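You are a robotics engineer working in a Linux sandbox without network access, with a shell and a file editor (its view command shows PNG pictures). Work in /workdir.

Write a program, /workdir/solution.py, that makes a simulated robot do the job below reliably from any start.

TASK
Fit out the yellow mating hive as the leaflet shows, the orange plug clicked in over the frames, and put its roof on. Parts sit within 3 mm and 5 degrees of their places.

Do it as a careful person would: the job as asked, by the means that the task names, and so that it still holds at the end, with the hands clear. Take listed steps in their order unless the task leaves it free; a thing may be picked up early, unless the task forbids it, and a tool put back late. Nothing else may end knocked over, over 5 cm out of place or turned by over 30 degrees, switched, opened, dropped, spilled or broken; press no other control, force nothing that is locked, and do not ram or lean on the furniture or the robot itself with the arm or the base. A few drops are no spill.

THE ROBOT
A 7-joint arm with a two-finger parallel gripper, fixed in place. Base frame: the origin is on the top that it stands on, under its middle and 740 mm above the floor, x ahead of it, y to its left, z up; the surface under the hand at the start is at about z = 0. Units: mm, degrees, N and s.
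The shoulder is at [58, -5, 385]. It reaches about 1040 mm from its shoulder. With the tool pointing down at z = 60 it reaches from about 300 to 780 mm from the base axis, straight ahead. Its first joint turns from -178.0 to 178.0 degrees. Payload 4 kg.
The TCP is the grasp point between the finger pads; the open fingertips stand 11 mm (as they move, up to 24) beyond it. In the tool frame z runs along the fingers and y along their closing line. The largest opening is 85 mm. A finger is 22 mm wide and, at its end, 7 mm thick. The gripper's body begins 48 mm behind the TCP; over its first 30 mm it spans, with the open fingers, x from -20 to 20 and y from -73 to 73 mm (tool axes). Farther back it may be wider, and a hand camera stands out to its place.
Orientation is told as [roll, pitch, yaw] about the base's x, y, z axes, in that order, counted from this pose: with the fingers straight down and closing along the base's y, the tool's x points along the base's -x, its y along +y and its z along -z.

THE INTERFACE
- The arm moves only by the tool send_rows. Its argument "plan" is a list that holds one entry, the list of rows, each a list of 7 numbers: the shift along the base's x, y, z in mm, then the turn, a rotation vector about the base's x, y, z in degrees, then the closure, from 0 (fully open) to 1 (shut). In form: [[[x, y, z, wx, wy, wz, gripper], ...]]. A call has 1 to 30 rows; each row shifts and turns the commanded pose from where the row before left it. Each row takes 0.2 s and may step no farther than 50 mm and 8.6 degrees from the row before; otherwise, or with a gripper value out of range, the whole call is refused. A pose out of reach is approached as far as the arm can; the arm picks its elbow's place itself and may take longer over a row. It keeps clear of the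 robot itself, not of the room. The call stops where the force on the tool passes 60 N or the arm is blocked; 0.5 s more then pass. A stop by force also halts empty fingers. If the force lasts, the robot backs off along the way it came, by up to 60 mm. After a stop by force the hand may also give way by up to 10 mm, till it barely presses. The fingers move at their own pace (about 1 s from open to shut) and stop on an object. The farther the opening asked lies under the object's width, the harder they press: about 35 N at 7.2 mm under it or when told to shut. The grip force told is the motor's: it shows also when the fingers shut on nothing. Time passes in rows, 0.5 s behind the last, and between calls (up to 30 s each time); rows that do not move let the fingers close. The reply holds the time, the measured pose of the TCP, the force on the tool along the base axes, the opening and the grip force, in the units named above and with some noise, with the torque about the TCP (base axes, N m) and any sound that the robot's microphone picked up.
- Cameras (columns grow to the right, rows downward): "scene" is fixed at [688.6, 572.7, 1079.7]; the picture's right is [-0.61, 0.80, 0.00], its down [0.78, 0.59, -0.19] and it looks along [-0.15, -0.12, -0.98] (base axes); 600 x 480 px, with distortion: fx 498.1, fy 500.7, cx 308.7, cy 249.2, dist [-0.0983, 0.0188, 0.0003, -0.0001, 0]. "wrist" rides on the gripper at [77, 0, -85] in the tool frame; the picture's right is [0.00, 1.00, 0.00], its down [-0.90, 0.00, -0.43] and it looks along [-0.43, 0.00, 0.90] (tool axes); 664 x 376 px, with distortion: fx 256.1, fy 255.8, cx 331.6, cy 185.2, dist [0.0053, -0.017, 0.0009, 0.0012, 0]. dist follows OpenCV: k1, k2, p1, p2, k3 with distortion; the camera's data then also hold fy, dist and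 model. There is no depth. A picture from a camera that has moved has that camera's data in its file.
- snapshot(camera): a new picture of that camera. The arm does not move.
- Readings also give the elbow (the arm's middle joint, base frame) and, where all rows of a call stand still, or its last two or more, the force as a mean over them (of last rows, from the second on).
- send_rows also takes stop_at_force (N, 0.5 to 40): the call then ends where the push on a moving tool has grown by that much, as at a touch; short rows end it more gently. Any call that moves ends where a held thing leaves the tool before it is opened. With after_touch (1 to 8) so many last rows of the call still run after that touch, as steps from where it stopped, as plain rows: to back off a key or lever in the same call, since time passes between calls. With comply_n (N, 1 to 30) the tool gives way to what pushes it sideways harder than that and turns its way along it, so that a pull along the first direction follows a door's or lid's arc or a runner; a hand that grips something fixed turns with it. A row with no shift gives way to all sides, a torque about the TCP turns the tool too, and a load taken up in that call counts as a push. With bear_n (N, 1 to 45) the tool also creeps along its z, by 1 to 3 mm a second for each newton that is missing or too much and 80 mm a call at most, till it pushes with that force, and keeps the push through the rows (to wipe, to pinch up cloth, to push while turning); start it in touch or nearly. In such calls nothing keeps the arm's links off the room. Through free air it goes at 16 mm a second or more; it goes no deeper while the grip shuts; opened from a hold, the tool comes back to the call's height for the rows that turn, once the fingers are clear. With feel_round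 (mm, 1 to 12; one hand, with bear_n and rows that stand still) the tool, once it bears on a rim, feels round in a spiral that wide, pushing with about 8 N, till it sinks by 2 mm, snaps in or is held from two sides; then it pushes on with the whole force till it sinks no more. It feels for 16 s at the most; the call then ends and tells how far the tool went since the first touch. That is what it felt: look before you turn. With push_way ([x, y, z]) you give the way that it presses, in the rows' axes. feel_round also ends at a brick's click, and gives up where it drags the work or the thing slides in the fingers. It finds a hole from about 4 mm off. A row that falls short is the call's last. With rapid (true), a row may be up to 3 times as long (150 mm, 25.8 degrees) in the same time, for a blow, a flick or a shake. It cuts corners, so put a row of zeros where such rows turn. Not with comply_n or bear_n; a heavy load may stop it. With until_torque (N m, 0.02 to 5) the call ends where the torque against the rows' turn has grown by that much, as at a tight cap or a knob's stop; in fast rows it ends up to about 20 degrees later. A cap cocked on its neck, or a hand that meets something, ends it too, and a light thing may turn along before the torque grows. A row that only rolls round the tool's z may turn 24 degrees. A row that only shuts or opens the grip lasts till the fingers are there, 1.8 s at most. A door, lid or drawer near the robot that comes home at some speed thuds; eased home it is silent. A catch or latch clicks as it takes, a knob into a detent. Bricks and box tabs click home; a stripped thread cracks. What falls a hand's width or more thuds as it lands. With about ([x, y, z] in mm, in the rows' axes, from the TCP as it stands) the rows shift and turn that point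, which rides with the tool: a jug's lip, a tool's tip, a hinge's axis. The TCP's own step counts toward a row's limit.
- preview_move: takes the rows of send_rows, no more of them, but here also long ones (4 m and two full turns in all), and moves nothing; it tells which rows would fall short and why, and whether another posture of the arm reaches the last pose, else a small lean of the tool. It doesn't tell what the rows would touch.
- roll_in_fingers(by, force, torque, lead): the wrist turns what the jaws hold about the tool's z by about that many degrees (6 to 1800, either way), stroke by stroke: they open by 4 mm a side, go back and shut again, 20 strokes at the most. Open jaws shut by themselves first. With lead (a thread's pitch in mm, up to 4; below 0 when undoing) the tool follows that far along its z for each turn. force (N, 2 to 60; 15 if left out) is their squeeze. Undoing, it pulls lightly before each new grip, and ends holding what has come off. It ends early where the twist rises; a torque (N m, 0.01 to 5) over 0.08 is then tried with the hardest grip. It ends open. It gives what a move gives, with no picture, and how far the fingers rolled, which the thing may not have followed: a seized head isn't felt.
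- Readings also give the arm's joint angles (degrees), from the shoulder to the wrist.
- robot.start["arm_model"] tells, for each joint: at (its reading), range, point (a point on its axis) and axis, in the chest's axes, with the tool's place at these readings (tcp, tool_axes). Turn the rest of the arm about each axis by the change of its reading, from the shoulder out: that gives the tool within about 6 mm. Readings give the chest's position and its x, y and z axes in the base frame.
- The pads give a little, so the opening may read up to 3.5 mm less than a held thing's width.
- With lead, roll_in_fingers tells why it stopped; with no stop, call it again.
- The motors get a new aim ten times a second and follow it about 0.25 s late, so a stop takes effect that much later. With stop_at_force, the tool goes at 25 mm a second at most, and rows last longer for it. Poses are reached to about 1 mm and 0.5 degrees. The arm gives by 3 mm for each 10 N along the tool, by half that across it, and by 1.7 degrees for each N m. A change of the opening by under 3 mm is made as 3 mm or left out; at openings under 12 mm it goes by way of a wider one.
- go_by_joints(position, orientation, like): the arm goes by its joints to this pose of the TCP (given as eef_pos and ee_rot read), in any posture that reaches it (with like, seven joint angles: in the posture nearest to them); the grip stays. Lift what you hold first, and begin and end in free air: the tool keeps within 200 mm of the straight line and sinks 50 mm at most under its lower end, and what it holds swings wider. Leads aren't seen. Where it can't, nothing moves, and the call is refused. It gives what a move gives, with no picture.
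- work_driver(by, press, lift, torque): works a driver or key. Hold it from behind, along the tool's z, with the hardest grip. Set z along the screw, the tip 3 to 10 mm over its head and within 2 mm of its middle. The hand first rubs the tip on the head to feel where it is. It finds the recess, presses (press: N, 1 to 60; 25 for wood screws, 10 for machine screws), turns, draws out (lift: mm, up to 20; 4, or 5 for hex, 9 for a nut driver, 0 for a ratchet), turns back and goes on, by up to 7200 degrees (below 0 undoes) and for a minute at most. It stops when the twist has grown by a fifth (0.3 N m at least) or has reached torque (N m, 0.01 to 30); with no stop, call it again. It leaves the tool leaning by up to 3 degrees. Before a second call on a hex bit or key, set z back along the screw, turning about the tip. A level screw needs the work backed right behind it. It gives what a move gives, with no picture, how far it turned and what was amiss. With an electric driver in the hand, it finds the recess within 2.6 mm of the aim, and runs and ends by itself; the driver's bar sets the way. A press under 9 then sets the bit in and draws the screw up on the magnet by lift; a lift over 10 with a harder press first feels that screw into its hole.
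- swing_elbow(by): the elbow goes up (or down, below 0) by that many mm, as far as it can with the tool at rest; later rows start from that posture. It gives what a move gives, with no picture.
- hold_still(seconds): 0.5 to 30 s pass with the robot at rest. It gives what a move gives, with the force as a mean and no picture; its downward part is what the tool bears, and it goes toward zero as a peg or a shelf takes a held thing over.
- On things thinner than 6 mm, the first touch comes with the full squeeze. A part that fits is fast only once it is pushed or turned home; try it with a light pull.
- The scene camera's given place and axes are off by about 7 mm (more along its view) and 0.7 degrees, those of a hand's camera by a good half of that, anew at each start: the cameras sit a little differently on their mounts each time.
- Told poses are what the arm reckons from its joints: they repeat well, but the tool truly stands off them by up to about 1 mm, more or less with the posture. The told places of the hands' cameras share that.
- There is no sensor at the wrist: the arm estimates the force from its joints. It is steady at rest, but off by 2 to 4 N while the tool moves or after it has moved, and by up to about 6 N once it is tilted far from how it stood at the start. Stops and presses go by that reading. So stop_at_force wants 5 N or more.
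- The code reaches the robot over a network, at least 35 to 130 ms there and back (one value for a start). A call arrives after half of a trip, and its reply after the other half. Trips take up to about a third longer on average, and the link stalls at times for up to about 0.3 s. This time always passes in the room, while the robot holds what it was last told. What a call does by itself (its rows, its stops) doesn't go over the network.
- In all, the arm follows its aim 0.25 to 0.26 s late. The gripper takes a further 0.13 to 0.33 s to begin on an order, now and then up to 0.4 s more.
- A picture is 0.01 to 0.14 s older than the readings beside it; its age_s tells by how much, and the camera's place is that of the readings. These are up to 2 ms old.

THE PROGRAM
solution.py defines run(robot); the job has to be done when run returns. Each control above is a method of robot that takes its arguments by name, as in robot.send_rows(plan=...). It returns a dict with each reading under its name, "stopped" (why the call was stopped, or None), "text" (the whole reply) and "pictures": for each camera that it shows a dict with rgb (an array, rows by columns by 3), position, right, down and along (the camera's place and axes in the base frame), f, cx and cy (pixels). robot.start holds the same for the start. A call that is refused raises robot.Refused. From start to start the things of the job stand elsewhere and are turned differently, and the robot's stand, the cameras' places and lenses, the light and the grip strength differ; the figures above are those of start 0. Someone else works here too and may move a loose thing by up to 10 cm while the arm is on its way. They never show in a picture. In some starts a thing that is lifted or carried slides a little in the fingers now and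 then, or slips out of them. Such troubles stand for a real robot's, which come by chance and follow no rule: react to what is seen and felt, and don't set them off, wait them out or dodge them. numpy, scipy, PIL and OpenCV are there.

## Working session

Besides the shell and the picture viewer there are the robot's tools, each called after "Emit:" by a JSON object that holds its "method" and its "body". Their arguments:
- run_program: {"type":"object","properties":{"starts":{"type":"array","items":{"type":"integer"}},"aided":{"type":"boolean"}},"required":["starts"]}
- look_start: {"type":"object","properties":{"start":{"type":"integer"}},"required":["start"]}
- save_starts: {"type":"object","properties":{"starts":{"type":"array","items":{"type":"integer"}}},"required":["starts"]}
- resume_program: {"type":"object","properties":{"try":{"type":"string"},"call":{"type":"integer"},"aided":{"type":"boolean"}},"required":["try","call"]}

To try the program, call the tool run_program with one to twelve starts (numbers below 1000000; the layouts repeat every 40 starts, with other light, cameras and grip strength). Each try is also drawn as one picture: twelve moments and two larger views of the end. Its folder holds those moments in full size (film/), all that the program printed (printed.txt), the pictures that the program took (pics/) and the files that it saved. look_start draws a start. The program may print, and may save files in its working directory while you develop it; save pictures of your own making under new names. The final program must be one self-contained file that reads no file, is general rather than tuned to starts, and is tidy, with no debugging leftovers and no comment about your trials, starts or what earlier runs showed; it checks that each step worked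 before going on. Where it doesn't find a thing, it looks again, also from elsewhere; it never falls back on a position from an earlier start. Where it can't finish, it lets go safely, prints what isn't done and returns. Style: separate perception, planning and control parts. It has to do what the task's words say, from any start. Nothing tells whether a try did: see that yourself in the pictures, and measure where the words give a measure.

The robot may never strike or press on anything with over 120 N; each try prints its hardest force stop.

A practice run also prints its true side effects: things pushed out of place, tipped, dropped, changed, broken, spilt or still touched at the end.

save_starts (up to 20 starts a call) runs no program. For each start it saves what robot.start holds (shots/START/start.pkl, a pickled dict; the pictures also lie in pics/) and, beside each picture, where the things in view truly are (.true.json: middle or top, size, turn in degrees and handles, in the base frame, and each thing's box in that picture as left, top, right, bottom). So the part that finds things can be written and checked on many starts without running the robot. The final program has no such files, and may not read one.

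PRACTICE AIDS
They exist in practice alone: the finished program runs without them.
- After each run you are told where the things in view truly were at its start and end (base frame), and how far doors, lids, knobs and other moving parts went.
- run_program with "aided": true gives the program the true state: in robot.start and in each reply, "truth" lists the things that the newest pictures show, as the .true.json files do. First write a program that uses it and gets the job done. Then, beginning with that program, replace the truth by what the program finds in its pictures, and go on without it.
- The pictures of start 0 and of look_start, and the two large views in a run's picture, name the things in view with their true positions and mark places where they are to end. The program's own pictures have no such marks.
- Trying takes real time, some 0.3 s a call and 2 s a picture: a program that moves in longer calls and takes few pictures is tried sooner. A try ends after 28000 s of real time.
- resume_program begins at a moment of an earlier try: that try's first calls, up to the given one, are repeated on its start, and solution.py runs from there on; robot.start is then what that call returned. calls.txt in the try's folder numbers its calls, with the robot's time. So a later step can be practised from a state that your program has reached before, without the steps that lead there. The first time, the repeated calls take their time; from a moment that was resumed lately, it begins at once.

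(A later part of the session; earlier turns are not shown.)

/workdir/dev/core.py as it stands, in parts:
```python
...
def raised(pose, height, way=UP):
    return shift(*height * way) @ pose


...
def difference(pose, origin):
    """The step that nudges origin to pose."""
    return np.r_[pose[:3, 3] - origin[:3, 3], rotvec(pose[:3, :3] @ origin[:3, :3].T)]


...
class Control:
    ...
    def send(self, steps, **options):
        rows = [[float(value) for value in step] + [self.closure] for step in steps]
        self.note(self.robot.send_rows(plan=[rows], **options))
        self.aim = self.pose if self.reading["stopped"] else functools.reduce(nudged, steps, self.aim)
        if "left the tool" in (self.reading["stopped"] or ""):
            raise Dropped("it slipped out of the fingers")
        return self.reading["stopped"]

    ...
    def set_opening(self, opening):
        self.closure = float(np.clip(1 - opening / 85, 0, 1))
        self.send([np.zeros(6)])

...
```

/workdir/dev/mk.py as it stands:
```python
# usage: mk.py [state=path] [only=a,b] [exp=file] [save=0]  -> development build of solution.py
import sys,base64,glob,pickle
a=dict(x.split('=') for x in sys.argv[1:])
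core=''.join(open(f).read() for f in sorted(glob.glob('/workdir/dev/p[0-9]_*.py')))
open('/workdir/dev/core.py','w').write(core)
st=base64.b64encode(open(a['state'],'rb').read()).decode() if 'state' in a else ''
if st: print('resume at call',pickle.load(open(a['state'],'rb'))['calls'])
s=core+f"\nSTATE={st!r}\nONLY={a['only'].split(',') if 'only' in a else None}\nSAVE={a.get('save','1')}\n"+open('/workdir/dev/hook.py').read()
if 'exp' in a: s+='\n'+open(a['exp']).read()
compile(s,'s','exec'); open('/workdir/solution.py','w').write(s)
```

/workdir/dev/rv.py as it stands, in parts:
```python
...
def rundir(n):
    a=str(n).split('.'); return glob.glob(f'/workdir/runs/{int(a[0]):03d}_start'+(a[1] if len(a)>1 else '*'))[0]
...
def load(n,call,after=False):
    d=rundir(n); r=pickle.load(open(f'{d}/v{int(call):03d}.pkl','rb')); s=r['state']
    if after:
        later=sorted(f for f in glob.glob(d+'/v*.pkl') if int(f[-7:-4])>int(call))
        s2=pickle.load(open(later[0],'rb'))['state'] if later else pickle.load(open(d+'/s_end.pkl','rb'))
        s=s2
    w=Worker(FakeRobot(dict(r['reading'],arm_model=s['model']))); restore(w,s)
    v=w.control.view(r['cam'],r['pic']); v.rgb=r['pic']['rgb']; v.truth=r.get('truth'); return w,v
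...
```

```bash
cd /workdir/runs; cut -c1-230 014_start2/log.txt | head -90
```

```text
[  0    0s] == survey cpu 0
[  0    0s]   find hive S sh 0.87 n 592 [478.5 536.1  57. ] (2.9s)
[  0    0s]   find feeder S sh 0.84 n 144 [120.6 351.   45. ] 
[  0    0s]   find crown board S sh 0.92 n 264 [767.5 354.7  12. ] 
[  0    0s]   find rack S sh 0.73 n 941 [177.9 558.3  15. ] (4.4s)
[  0    0s]   find roof S sh 0.94 n 436 [799.6 540.3  31. ] (1.5s)
[  0    0s]   find leaflet S sh 0.96 n 205 [610.6 139.3 131.9] 
[  0    0s]   find gate S sh 0.92 n 80 [312.1 365.9   3.7] 
[  0    0s]   find plug S sh 0.73 n 64 [508.1 369.6  13.8] 
[  0    0s]   find plug rest S sh 0.89 n 62 [214.5 296.3  12. ] 
[  4   17s]   track hive W True sh 0.53 n 697.0 moved 14.2 0.1 TRUE[-0.2  1.7  0. ] 
[  7   22s]   track hive W True sh 0.47 n 602.0 moved 2.5 0.1 TRUE[ 0.5 -0.8  0. ] 
[ 11   32s]   track hive W True sh 0.60 n 768.0 moved 1.1 0.0 TRUE[-0.4 -0.1 -0. ] 
[ 11   32s]   calibrate [-6.42, 2.16, 5.3, 0.16, -0.4, -0.09] [1.17, 2.23, -5.81, -0.17, 0.15, -0.03] 
[ 13   34s] == gate cpu 17
[ 15   35s]  > inspect gate
[ 19   39s]   find gate W sh 0.92 n 170 [328.  364.6   3.8] 
[ 19   39s]   track gate W True sh 0.93 n 170.0 moved 0.0 0.0 TRUE[ 0.   0.4 -0.8] 
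[ 19   39s]   plan gate None 
[ 19   39s]   stage gate cost 11.9 w50 gc1.7 tw0 open 68/62 way [0. 0. 1.] tilt 4->4 entry 30.0  (3.5s)
[ 19   39s]  > take gate
[ 24   49s]   track gate W True sh 0.96 n 181.0 moved 0.3 0.0 TRUE[ 0.   0.2 -0.7] 
[ 32   58s]   set_opening width 50.0 F [0.3, 0.2, -2.1] 
[ 33   60s]  > lay_down 
[ 36   64s]   gauge gate True sh 0.94 n 119.0 dpart [ 0.2 -0.2 -0.1  0.3  0.1 -0.2] in hive [197.1 137.1  33.1  45.4 -76.9 -98.6] TRUE[ 0.9 -0.7 -0.5] 
[ 41   68s]    ! send_rows {'stop_at_force': 6} stopped in row 6: touch [] F [1.9, 0.2, -2.6] z 31.9
[ 45   74s]  > inspect gate
[ 48   77s]   find gate W sh 0.92 n 197 [328.7 366.    3.6] 
[ 48   77s]   track gate W True sh 0.92 n 197.0 moved 0.0 0.0 TRUE[ 0.3  0.  -0.6] 
[ 48   77s]   plan gate cost 8.2 w50 gc1.9 tw0 open 68/62 way [0. 0. 1.] tilt 41->28 entry 80.0  
[ 48   77s]  > take gate
[ 54   86s]   track gate W True sh 0.88 n 187.0 moved 0.3 0.1 TRUE[-0.   0.2 -0.6] 
[ 62   95s]   set_opening width 50.0 F [-1.7, 0.5, -0.4] 
[ 63   97s]  > insert gate
[ 68  105s]   gauge gate True sh 0.79 n 161.0 dpart [ 0.1 -3.4  0.1 -2.3  0.1 -0.2] in hive [-51.3 -85.1 123.6   4.1   0.1  -0. ] TRUE[0.5 0.1 0.2] 
[ 68  105s]   track hive W True sh 0.72 n 246.0 moved 0.4 0.1 TRUE[-0.2  0.2 -0.1] 
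[ 74  112s]   gauge gate True sh 0.82 n 160.0 dpart [-0.1  0.2 -0.1  0.1  0.1  0. ] in hive [-51.4 -74.1  59.6   6.7   0.    0.1] TRUE[ 0.2 -0.1 -0.3] 
[ 74  112s]   track hive W True sh 0.76 n 532.0 moved 1.0 0.1 TRUE[ 0.1 -0.1 -1. ] 
[ 80  118s]   gauge gate True sh 0.86 n 133.0 dpart [ 0.3 -0.7  0.4 -0.6 -0.2 -0. ] in hive [-51.1 -74.1  44.8   5.8  -0.3  -0.3] TRUE[ 0.4  0.1 -0.4] 
[ 80  118s]   track hive W True sh 0.78 n 554.0 moved 0.1 0.1 TRUE[ 0.1 -0.1 -0.9] 
[ 82  121s]  > verify gate
[ 84  122s]   track hive W True sh 0.84 n 420.0 moved 1.2 0.4 TRUE[-0.2 -0.1 -0.3] 
[ 84  122s]   track gate W True sh 0.84 n 90.0 moved 1.2 2.7 local [-51.5 -73.5  12.2   2.5   0.9   0.2] TRUE[0.5 0.4 0.1] 
[ 84  122s] == feeder cpu 26
[ 86  123s]  > inspect feeder
[ 90  129s]   find feeder W sh 0.96 n 134 [137.9 349.5  45.5] (1.5s)
[ 90  129s]   track feeder W True sh 0.96 n 134.0 moved 0.0 0.0 TRUE[ 0.1  0.5 -0.5] 
[ 90  129s]   track plug rest W True sh 0.88 n 117.0 moved 2.8 0.1 TRUE[-0.1 -1.2 -0.1] 
[ 90  129s]   plan feeder cost 2.0 w12 gc0.8 tw0 open 30/24 way [0. 0. 1.] tilt 5->5 entry 116  (1.7s)
[ 90  129s]  > take feeder
[ 95  139s]   track feeder W True sh 0.94 n 210.0 moved 0.5 0.2 TRUE[-0.1  0.1 -0.7] 
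[ 95  139s]   track plug rest W True sh 0.80 n 148.0 moved 0.2 0.0 TRUE[-0.2 -1.2 -0.2] 
[103  148s]   set_opening width 12.0 F [1.2, 0.7, -0.8] 
[104  149s]  > insert feeder
[105  149s]    ! send_rows {} stopped in row 1: the held thing left the tool [] F [-0.5, 2.2, -1.8] z 170.2
[105  150s] TROUBLE it slipped out of the fingers
[105  150s]  > doubt feeder
[108  152s]  > hunt feeder
[114  160s]   recover feeder True [ 50.4 337.   25.1] [-114.6   22.7  115. ] TRUE[-0.4  0.  -0.1] (4.5s)
[114  160s]   track feeder W True sh 0.84 n 325.0 moved 0.1 0.2 TRUE[-0.4  0.1 -0.1] 
[114  160s]   plan feeder cost 7.7 w12 gc1.3 tw0 open 30/24 way [-0.7  0.7  1. ] tilt 55->35 entry 116  (2.4s)
[114  160s]  > take feeder
[116  169s]    ! send_rows {}  ["out of reach, approached as far as the arm can: row 22 (row 22: the arm would meet the robot's body; short by 9.0 mm and 1.0 degrees)"] F [2.3, 0.0, -1.3] z 112.7
[116  176s]   feel off [4.9 6.5 1.1 0.2 0.7 1. ] slack 105 
[118  178s]   feel off [4.6 6.7 1.6 0.1 0.6 1. ] slack 105 
[121  179s]   track feeder W True sh 0.90 n 206.0 moved 0.6 0.1 TRUE[ 0.1 -0.2  0.1] 
[122  179s]    ! send_rows {}  ["out of reach, approached as far as the arm can: row 3 (row 3: the arm would meet the robot's body; short by 14.0 mm and 0.0 degrees)"] F [4.3, 3.3, -3.0] z 87.9
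[122  180s]   feel off [-2.4 13.8 11.5  0.3  0.6  1.2] slack 131 
[123  181s] TROUBLE the arm did not get through (None)
[124  182s]   feel off [-1.9 14.1 12.1  0.1  0.8  1.2] slack 137 
[126  183s]   plan feeder cost 7.7 w12 gc1.3 tw0 open 30/24 way [-0.7  0.7  1. ] tilt 55->35 entry 116  (2.4s)
[126  183s]  > take feeder
[127  187s] TROUBLE there is no free way
[128  189s]   feel off [-2.1 14.7 12.3 -0.1  0.6  0.9] slack 128 
[130  190s]   plan feeder cost 7.7 w12 gc1.3 tw0 open 30/24 way [-0.7  0.7  1. ] tilt 55->35 entry 116  (2.3s)
[130  190s]  > take feeder
[131  193s] TROUBLE there is no free way
[132  195s]   feel off [-2.5 13.8 12.4 -0.1  0.6  1. ] slack 119 
[134  195s]   plan feeder cost 7.7 w12 gc1.3 tw0 open 30/24 way [-0.7  0.7  1. ] tilt 55->35 entry 116  (2.3s)
[134  195s]  > take feeder
[136  202s]   feel off [-1.8 14.2 12.   0.4  0.7  0.9] slack 182 
[137  202s] TROUBLE the arm did not get through (None)
[138  203s]   feel off [-2.4 14.5 12.2 -0.   0.6  1. ] slack 169 
[140  204s]   plan feeder cost 7.7 w12 gc1.3 tw0 open 30/24 way [-0.7  0.7  1. ] tilt 55->35 entry 116  (2.2s)
[140  204s]  > take feeder
[142  209s]   feel off [-2.4 14.3 11.6  0.   0.6  1.1] slack 173 
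[143  210s] TROUBLE the arm did not get through (None)
[144  211s]   feel off [-2.3 13.9 11.2 -0.   0.6  0.9] slack 159 
[146  212s]   plan feeder cost 7.7 w12 gc1.3 tw0 open 30/24 way [-0.7  0.7  1. ] tilt 55->35 entry 116  (2.2s)
[146  212s]  > take feeder
```

View /workdir/runs/014_start2/film.png

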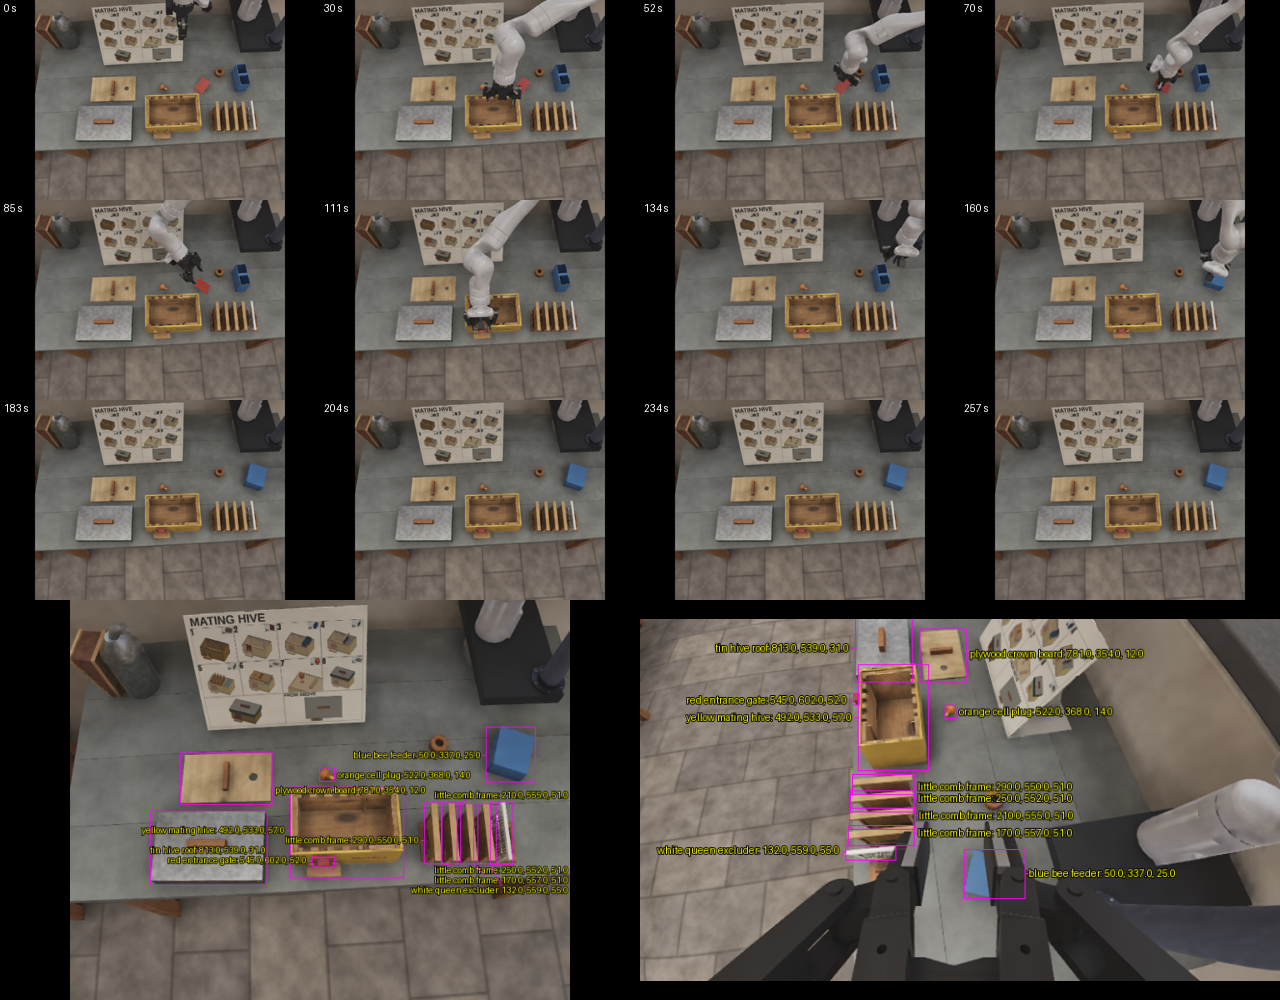

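```bash
cd /workdir/runs; grep -n "== " 014_start4/log.txt | tr '\n' ' '; echo; sed -n '/== crown/,/TROUBLE/p' 014_start4/log.txt | cut -c1-200 | grep -v "track.*True.*moved 0\.[0-9] 0" ; grep -A22 -m1 TROUBLE 014_start4/log.txt | cut -c1-200; tail -16 014_start4/log.txt | cut -c1-200
```

```text
1:[  0    0s] == survey cpu 0 16:[ 12   22s] == gate cpu 11 48:[ 82  109s] == feeder cpu 20 70:[124  162s] == excluder cpu 24 88:[161  209s] == frame 4 cpu 32 107:[198  252s] == frame 3 cpu 38 125:[235  294s] == frame 2 cpu 41 142:[273  335s] == frame 1 cpu 44 158:[309  376s] == check of the inside cpu 48 169:[315  383s] == crown board cpu 49 187:[355  432s] == plug cpu 55 230:[443  553s] == roof cpu 80 
[315  383s] == crown board cpu 49
[317  384s]  > inspect crown board
[320  388s]   find crown board W sh 0.94 n 312 [775.6 309.3  11.8] 
[320  388s]   plan crown board cost 2.5 w76 gc1.2 tw0 open 85/85 way [0. 0. 1.] tilt 20->20 entry 25  
[320  388s]  > take crown board
[333  406s]   set_opening width 76.0 F [1.9, 1.5, 2.2] 
[334  408s]  > insert crown board
[339  414s]   gauge crown board True sh 0.81 n 397.0 dpart [-0.7  0.2 -0.1  0.1  0.4 -0.1] in hive [  0.2  49.9 132.6  -0.    0.1  -0. ] TRUE[-1.   0.5  1. ] 
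[339  414s]   track hive W True sh 0.74 n 171.0 moved 1.7 0.1 TRUE[-1.8 -0.2  0.3] 
[345  421s]   gauge crown board True sh 0.84 n 398.0 dpart [ 0.   0.   0.2  0.  -0.   0. ] in hive [  0.2  -0.4 119.4  -0.   -0.    0.1] TRUE[-1.1  0.3  0.9] 
[345  421s]   track hive W True sh 0.92 n 69.0 moved 1.0 0.2 TRUE[-1.7  0.7 -0. ] 
[351  426s]   gauge crown board True sh 0.82 n 309.0 dpart [ 0.1 -0.   0.  -0.3 -0.3  0. ] in hive [  0.6   0.7 107.1  -0.4  -0.3  -0.1] TRUE[-0.6  0.5  0.9] 
[351  426s]   track hive W False sh 0.01 n 137.0 moved 0.0 0.0 TRUE[-1.7  0.7 -0. ] (1.6s)
[353  431s]  > verify crown board
[355  432s]   track hive W True sh 0.95 n 214.0 moved 1.4 0.1 TRUE[-0.3  0.5  0. ] 
[355  432s]   track crown board W True sh 0.90 n 334.0 moved 1.0 0.3 local [ -0.7   0.5 107.4   0.1  -0.3  -0.2] TRUE[-0.6  0.1  0.6] 
[355  432s] == plug cpu 55
[357  432s]  > inspect plug
[361  436s]   find plug W sh 0.92 n 143 [379.1 304.2  13.8] 
[361  436s]   track hive W True sh 0.89 n 423.0 moved 1.7 0.3 TRUE[-0.8  2.1  0.1] 
[361  436s]   plan plug None 
[361  436s]   stage plug cost 7.9 w27.5 gc1.3 tw0 open 45.5/39.5 way [0. 0. 1.] tilt 10->37 entry 30.0  (15.1s)
[361  436s]  > take plug
[366  457s]   track hive W True sh 0.82 n 563.0 moved 1.3 0.2 TRUE[-0.   1.4 -0.6] 
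[366  457s]   track leaflet W True sh 0.97 n 181.0 moved 2.7 1.0 TRUE[ -0.1 -18.    1.1] 
[374  466s]   set_opening width 27.6 F [1.4, 1.3, 2.5] 
[375  468s]  > lay_down 
[380  475s]   gauge plug True sh 0.73 n 98.0 dpart [ 0.8 -0.1 -0.4 -0.3  1.3  0. ] in hive [177.3 155.1  41.5 -86.7  12.9 139.4] TRUE[0.3 0.7 2.2] 
[389  485s]  > inspect plug
[392  488s]   find plug W sh 0.78 n 112 [297.7 301.2  11.4] 
[392  488s]   track plug rest W True sh 0.91 n 152.0 moved 4.1 0.0 TRUE[-0.3 -0.1 -0. ] 
[392  488s]   plan plug cost 4.5 w27.5 gc1.5 tw0 open 45.5/39.5 way [0. 0. 1.] tilt 53->10 entry 34  (3.3s)
[392  488s]  > take plug
[406  510s]   set_opening width 27.6 F [4.8, 0.2, 2.4] 
[407  512s]  > insert plug
[412  518s]   gauge plug True sh 0.93 n 98.0 dpart [ 0.1  0.2  0.3 -0.   0.2  0. ] in hive [ -69.5  -45.   148.1    0.6    0.4 -179.8] TRUE[-0.6  0.4  0.7] 
[412  518s]   track hive W True sh 0.80 n 313.0 moved 1.9 0.4 TRUE[ 0.2 -0.4 -0.8] 
[412  518s]   track crown board W True sh 0.82 n 415.0 moved 1.8 0.8 local [ -0.3   0.9 105.7   0.1   0.5  -0.2] TRUE[ 0.9 -0.6  1.4] 
[418  524s]   gauge plug True sh 0.89 n 96.0 dpart [ 0.1  0.  -0.  -0.1 -0.1  0. ] in hive [-69.8   1.4 135.6   0.7  -0.3 179.5] TRUE[0.4 0.5 0.8] 
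[418  524s]   track hive W False sh 0.22 n 209.0 moved 0.0 0.0 TRUE[ 0.2 -0.4 -0.8] 
[424  532s]   gauge plug True sh 0.80 n 63.0 dpart [-0.7 -0.4  0.3  0.   3.1  0. ] in hive [-68.4   1.5 113.6  -3.5   0.5 179.9] TRUE[0.9 0.5 0.8] 
[424  532s]   track hive W False sh 0.25 n 212.0 moved 0.0 0.0 TRUE[ 0.2 -0.4 -0.8] 
[426  536s]  > verify plug
[428  537s]   track hive W True sh 0.98 n 242.0 moved 1.4 0.3 TRUE[-0.2 -0.1  0.5] 
[428  537s]   track crown board W True sh 0.93 n 434.0 moved 2.8 0.4 local [  1.3   0.8 108.    0.1   0.2  -0. ] TRUE[ 0.8 -0.4  0.5] 
[428  537s]   track plug W True sh 0.88 n 69.0 moved 1.2 0.7 local [-69.7   0.3   6.1   0.   -0.7  -0. ] TRUE[-0.9  0.6  1.7] 
[429  539s]   set_opening width 0.0 F [1.0, 0.4, 0.8] 
[435  543s]    ! send_rows {'stop_at_force': 6} stopped in row 10: touch [] F [1.8, 0.5, 3.5] z 155.1
[439  549s]    ! send_rows {}  ['heard: snap'] F [0.8, -1.9, 16.7] z 153.6
[441  552s]  > verify plug
[443  553s]   track plug W True sh 0.79 n 54.0 moved 0.9 1.3 local [-69.4   0.5   5.3   1.3  -1.   -0. ] TRUE[0.4 1.2 1.5] 
[443  553s] == roof cpu 80
[445  554s]  > inspect roof
[448  560s]   find roof W sh 0.98 n 350 [798.9 516.   30.7] 
[448  560s]   plan roof cost 2.9 w18 gc0.7 tw0 open 36/30 way [0. 0. 1.] tilt 45->45 entry 45  
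[448  560s]  > take roof
[452  568s]    swing [-2.3  0.2 -4.   0.1  3.5 -1.3 -2.6]
[463  593s]   set_opening width 18.0 F [-0.6, 0.7, 2.3] 
[464  593s]    ! send_rows {} stopped in row 5: the arm was blocked [] F [-0.9, 1.7, -2.8] z 88.7
[464  595s] TROUBLE the arm did not get through (stopped in row 5: the arm was blocked; the commanded pose is now the measured one)
[464  595s] TROUBLE the arm did not get through (stopped in row 5: the arm was blocked; the commanded pose is now the measured one)
[465  600s]   feel off [ 1.9  2.6  9.4  0.3 -0.3 -0. ] slack 22 
[465  600s]  > lay_down 
[466  602s]   feel off [ -3.5  -2.6 -14.2  -0.8   0.7  -0.1] slack 17 
[468  602s]    ! send_rows {'stop_at_force': 6} stopped in row 2: touch [] F [0.9, 1.7, -1.4] z 66.6
[469  606s]  > doubt roof
[472  608s]  > hunt roof
[480  616s]   recover roof True [799.1 517.9  30.1] [-0.6  0.3  6.2] TRUE[-1.1  0.1  0.9] (2.2s)
[480  616s]   track roof W True sh 0.94 n 540.0 moved 0.7 0.3 TRUE[-1.2 -0.4  1.3] 
[480  616s]   plan roof cost 2.9 w18 gc0.7 tw0 open 36/30 way [0. 0. 1.] tilt 45->45 entry 45  
[480  616s]  > take roof
[487  627s]   track roof W True sh 0.93 n 287.0 moved 1.3 0.4 TRUE[-0.9  0.4  0.3] 
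[495  637s]   set_opening width 18.0 F [2.6, 1.1, 0.7] 
[496  638s]   feel off [ -5.8  -4.8 -24.4  -1.3   1.1   0.3] slack 19 
[497  639s]  > insert roof
[498  639s]    ! send_rows {} stopped in row 3: the arm was blocked [] F [0.1, 1.1, -0.9] z 175.0
[498  641s] TROUBLE the arm did not get through (stopped in row 3: the arm was blocked; the commanded pose is now the measured one)
[499  644s]   feel off [ 5.   6.5 38.   1.6 -1.5  0. ] slack 16 
[499  644s]  > lay_down 
[500  644s]    ! send_rows {} stopped in row 4: the arm was blocked [] F [1.6, 1.1, -1.8] z 82.3
[501  646s]    ! send_rows {'stop_at_force': 6} stopped in row 1: touch [] F [0.8, 0.5, 0.3] z 65.7
[502  650s]  > doubt roof
[503  652s]   feel off [-0.4 -1.  -2.5  0.   0.   0. ] slack 22 
[695  892s]  > take roof
[700  898s]   track roof W True sh 0.93 n 289.0 moved 0.4 0.2 TRUE[-0.6 -0.3  0.3] 
[708  907s]   set_opening width 18.0 F [1.9, 1.5, 2.7] 
[709  908s]   feel off [2.  0.1 7.5 0.1 0.1 0.2] slack 28 
[710  909s]  > insert roof
[711  910s]   feel off [ -2.6  -2.2 -17.6  -0.6   0.7   0. ] slack 25 
[717  916s]   gauge roof True sh 0.96 n 385.0 dpart [-0.3 -0.1 -1.7  0.1 -0.  -0. ] in hive [  -0.1 -130.   145.3    0.    -0.4 -180. ] TRUE[-0.8  0.5  1.2] 
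[717  916s]   track hive W True sh 0.95 n 113.0 moved 1.3 0.3 TRUE[-0.7  1.4  0. ] 
[723  925s]   gauge roof True sh 0.96 n 384.0 dpart [ 0.1 -0.  -0.1 -0.   0.   0. ] in hive [ -0.4  -1.  138.4   0.6   0.3 179.8] TRUE[-0.5  0.6  1.6] 
[723  925s]   track hive W None sh 0.00 n 0.0 moved 0.0 0.0 TRUE[-0.7  1.4  0. ] 
[729  934s]   gauge roof True sh 0.95 n 384.0 dpart [ 0.1 -0.1  0.  -0.   0.1 -0. ] in hive [ -0.4   0.6 100.7   0.    0.1 179.7] TRUE[-0.7  0.1  1.3] 
[729  934s]   track hive W None sh 0.00 n 0.0 moved 0.0 0.0 TRUE[-0.7  1.4  0. ] 
[731  937s]  > verify roof
[733  938s]   track hive W None sh 0.00 n 0.0 moved 0.0 0.0 TRUE[-0.7  1.4  0. ] 
[733  938s]   track roof W True sh 0.95 n 283.0 moved 1.1 0.5 local [ -0.3   0.5 100.5   0.1  -0.6 179.8] TRUE[-0.5 -0.2  1.5] 
[734  939s] END cpu 112 shots 112
```

```bash
cd /workdir/dev; python - <<'E'
from rv import *
for c in (448,455,487,717):
    try:
        r=pickle.load(open(f'{rundir("14.4")}/v{c:03d}.pkl','rb')); print(c,r['reading']['joint angles'],r['reading']['elbow'],r['reading']['eef_pos'])
    except Exception as e: print(c,e)
print(r['state']['model']['range'])
E
ls ../runs/014_start4/v4[4-9]*; python rv.py 14.4 1 2 - 0 351 418 487 480
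```

```text
448 [55.7, 65.5, 63.2, 59.6, 104.7, -58.2, -137.0] [284.1, 312.9, 554.0] [712.0, 442.1, 235.9]
455 [42.5, 79.0, -6.3, 32.0, -129.4, -40.7, 113.4] [368.0, 275.1, 466.0] [785.3, 514.3, 136.4]
487 [45.3, 79.4, 5.4, 30.6, -144.3, -39.3, 118.7] [355.0, 289.9, 462.2] [786.4, 516.0, 135.3]
717 [55.1, 64.9, -39.3, 63.8, -93.9, -76.0, 66.7] [282.9, 306.9, 567.0] [475.4, 582.1, 213.3]
[[-175.0, 175.0], [-126.0, 126.0], [-175.0, 175.0], [2.0, 145.0], [-175.0, 175.0], [-117.0, 117.0], [-175.0, 175.0]]
../runs/014_start4/v443.pkl
../runs/014_start4/v445.pkl
../runs/014_start4/v448.pkl
../runs/014_start4/v455.pkl
../runs/014_start4/v472.pkl
../runs/014_start4/v476.pkl
../runs/014_start4/v480.pkl
../runs/014_start4/v487.pkl
```

View /workdir/view/a.png

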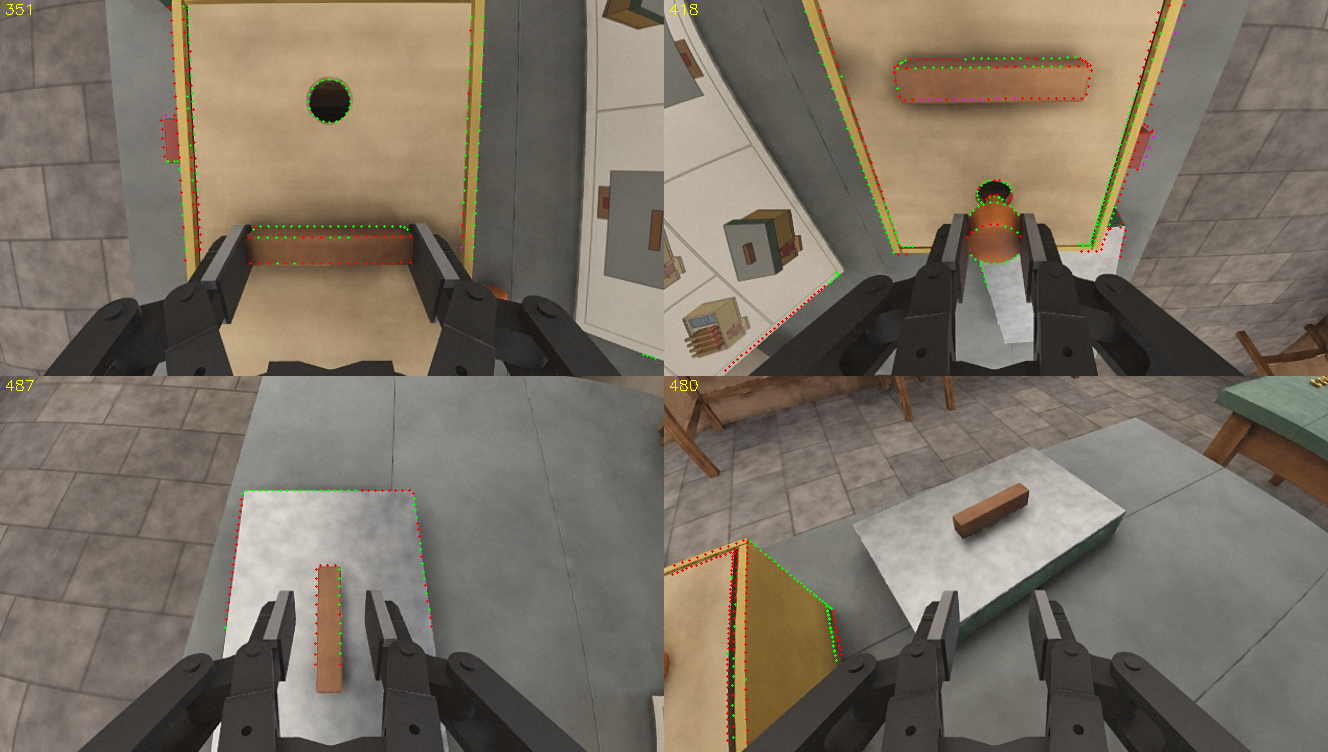

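```bash
cd /workdir/dev; cat > e4.py <<'E'
def experiment(w):
    c = w.control; c.closure = 1.0
    def go(name, zs, n=2):
        a = c.aim.copy(); t = c.reading['time']
        stop = c.send([np.r_[0, 0, z, 0, 0, 0] for z in zs]); goal = raised(a, sum(zs))
        out = [difference(c.pose, goal)[2]]; t = c.reading['time'] - t; q = c.posture
        for _ in range(n):
            c.send([np.zeros(6)]); out.append(difference(c.pose, goal)[2])
        print(name, (stop or '')[:40], np.array(out), f'{t:.1f}s', q, c.reading['force'])
    go('still', [0])
    go('ramp', [3, 6, 9, 12, 12, 12, 9, 6, 3])
    go('ramp', [5, 10, 15, 20, 15, 10, 5])
    go('ramp dn', [-5, -10, -15, -20, -15, -10, -5])
    go('step', [40])
    go('step dn', [-40])
    go('10x6', [10] * 6)
    go('10x6 dn', [-10] * 6)
    go('20x4', [20] * 4)
    go('20x4 dn', [-20] * 4)
    go('ramp10', [10, 20, 30, 20, 10])
    go('ramp10 dn', [-10, -20, -30, -20, -10])
    go('ramp dn', [-3, -6, -9, -12, -12, -12, -9, -6, -3])
    c.set_opening(40)
    go('ramp', [3, 6, 9, 12, 12, 12, 9, 6, 3])
    go('step', [40])
    go('step dn', [-40])
    go('20x4', [20] * 4)
    go('20x4 dn', [-20] * 4)
E
python mk.py state=../runs/014_start4/s_roof.pkl exp=e4.py save=0
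```

```text
resume at call 443
```

Emit:
{"method": "resume_program", "body": {"try": "014_start4", "call": 463}}

```text
start 4: the program ran to its end; ended at 659 s after 55 calls; force stops 0; side effects: none; picture: runs/015_start4/film.png
truly, at the start (base frame, mm): yellow mating hive middle [484.0, 467.0, 57.0], turned 178.0 degrees; little comb frame middle [271.0, 561.0, 51.0], turned -177.0 degrees; little comb frame middle [231.0, 559.0, 51.0], turned -177.0 degrees; little comb frame middle [191.0, 557.0, 51.0], turned -177.0 degrees; little comb frame middle [151.0, 554.0, 51.0], turned -177.0 degrees; white queen excluder middle [113.0, 552.0, 55.0], turned -177.0 degrees; red entrance gate middle [2.0, 595.0, 3.0], turned -115.0 degrees; blue bee feeder middle [264.0, 419.0, 45.0], turned 58.0 degrees; plywood crown board middle [775.0, 309.0, 12.0], turned -180.0 degrees; tin hive roof middle [798.0, 516.0, 31.0], turned -174.0 degrees; orange cell plug middle [379.0, 305.0, 14.0], turned 7.0 degrees; wooden plug rest middle [230.0, 295.0, 12.0], turned -180.0 degrees; slotted frame holder middle [175.0, 556.0, 15.0], turned -177.0 degrees; hive leaflet middle [560.0, 118.0, 133.0], turned -179.0 degrees
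truly, at the end (base frame, mm): yellow mating hive middle [484.0, 467.0, 57.0], turned 178.0 degrees; red entrance gate middle [539.0, 535.0, 52.0], turned 178.0 degrees; plywood crown board middle [483.0, 451.0, 120.0], turned 178.0 degrees; tin hive roof middle [800.0, 517.0, 31.0], turned -173.0 degrees
still  [0. 0. 0.] 0.9s [  43.2   86.4   -4.2   27.7 -128.5  -38.   110. ] [1.0, 1.0, 2.4]
ramp  [4.9 0.5 0.4] 3.2s [  42.3   79.1   -8.1   30.5 -128.3  -42.3  114.2] [-0.1, 2.2, -1.8]
ramp  [8.1 1.2 0.7] 2.1s [  41.8   72.9  -10.3   29.6 -131.2  -47.8  120.4] [0.2, 1.8, -2.5]
ramp dn  [3.  0.8 1.1] 2.7s [  42.    79.1   -8.7   30.9 -127.3  -42.2  113.7] [0.8, 0.7, -1.6]
step stopped in row 1: the arm was blocked; t [-42.4 -37.  -36.3] 1.2s [  41.9   78.7   -8.8   31.4 -129.7  -44.3  116.6] [-0.1, 1.1, -2.0]
step dn stopped in row 1: the arm was blocked; t [-27.1 -26.  -25.9] 1.2s [  41.9   83.6   -8.1   32.1 -126.7  -40.5  112. ] [1.4, 1.0, -1.1]
10x6  [5.6 1.1 0.6] 1.8s [  41.4   77.6  -10.5   34.4 -126.4  -44.   114.4] [1.6, 2.1, -2.1]
10x6 dn  [1.  0.9 0.8] 1.7s [  42.3   83.7   -7.7   31.8 -126.6  -40.8  111.8] [0.5, 0.3, 0.2]
20x4  [9.6 5.7 0.6] 1.3s [  41.1   75.8  -11.8   34.2 -126.8  -45.8  116.2] [1.9, 2.7, -1.4]
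20x4 dn  [0.5 0.6 0.7] 1.5s [  42.2   83.6   -8.2   32.1 -125.8  -40.5  111.1] [0.9, 0.7, -1.5]
ramp10  [-13.7   3.7   0.1] 1.7s [  41.5   76.3  -10.2   34.4 -128.9  -45.7  117.1] [1.3, 3.0, -1.1]
ramp10 dn  [0.9 1.3 1. ] 1.8s [  41.9   83.7   -9.    32.  -125.   -40.8  111.2] [1.7, -0.1, -0.3]
ramp dn stopped in row 9: the arm was blocked; t [67.6 67.6 67.6] 2.8s [  41.9   87.1  -10.4   26.9 -121.6  -39.2  109.4] [1.8, 2.7, 5.4]
ramp  [-1.9 -1.8 -2.1] 3.1s [  40.9   79.9  -13.2   31.2 -121.4  -42.3  111.8] [1.7, 1.0, 1.5]
step  [-2.9 -2.2 -2.6] 0.9s [  40.4   76.6  -15.2   31.8 -121.7  -44.7  114.1] [0.9, 1.2, 0.6]
step dn  [-8.7 -1.5 -2.2] 0.8s [  41.3   80.2  -11.9   31.5 -122.5  -41.8  111.6] [2.0, -0.3, 2.6]
20x4  [-3.  -2.7 -2.8] 1.3s [  40.2   73.8  -16.4   30.9 -123.5  -47.7  117.7] [-0.6, 1.2, 1.7]
20x4 dn  [-1.9 -2.2 -2. ] 1.5s [  41.2   79.7  -11.9   31.4 -122.8  -41.9  111.9] [1.1, 0.9, 2.7]
[498  659s] END cpu 1 shots 0
```

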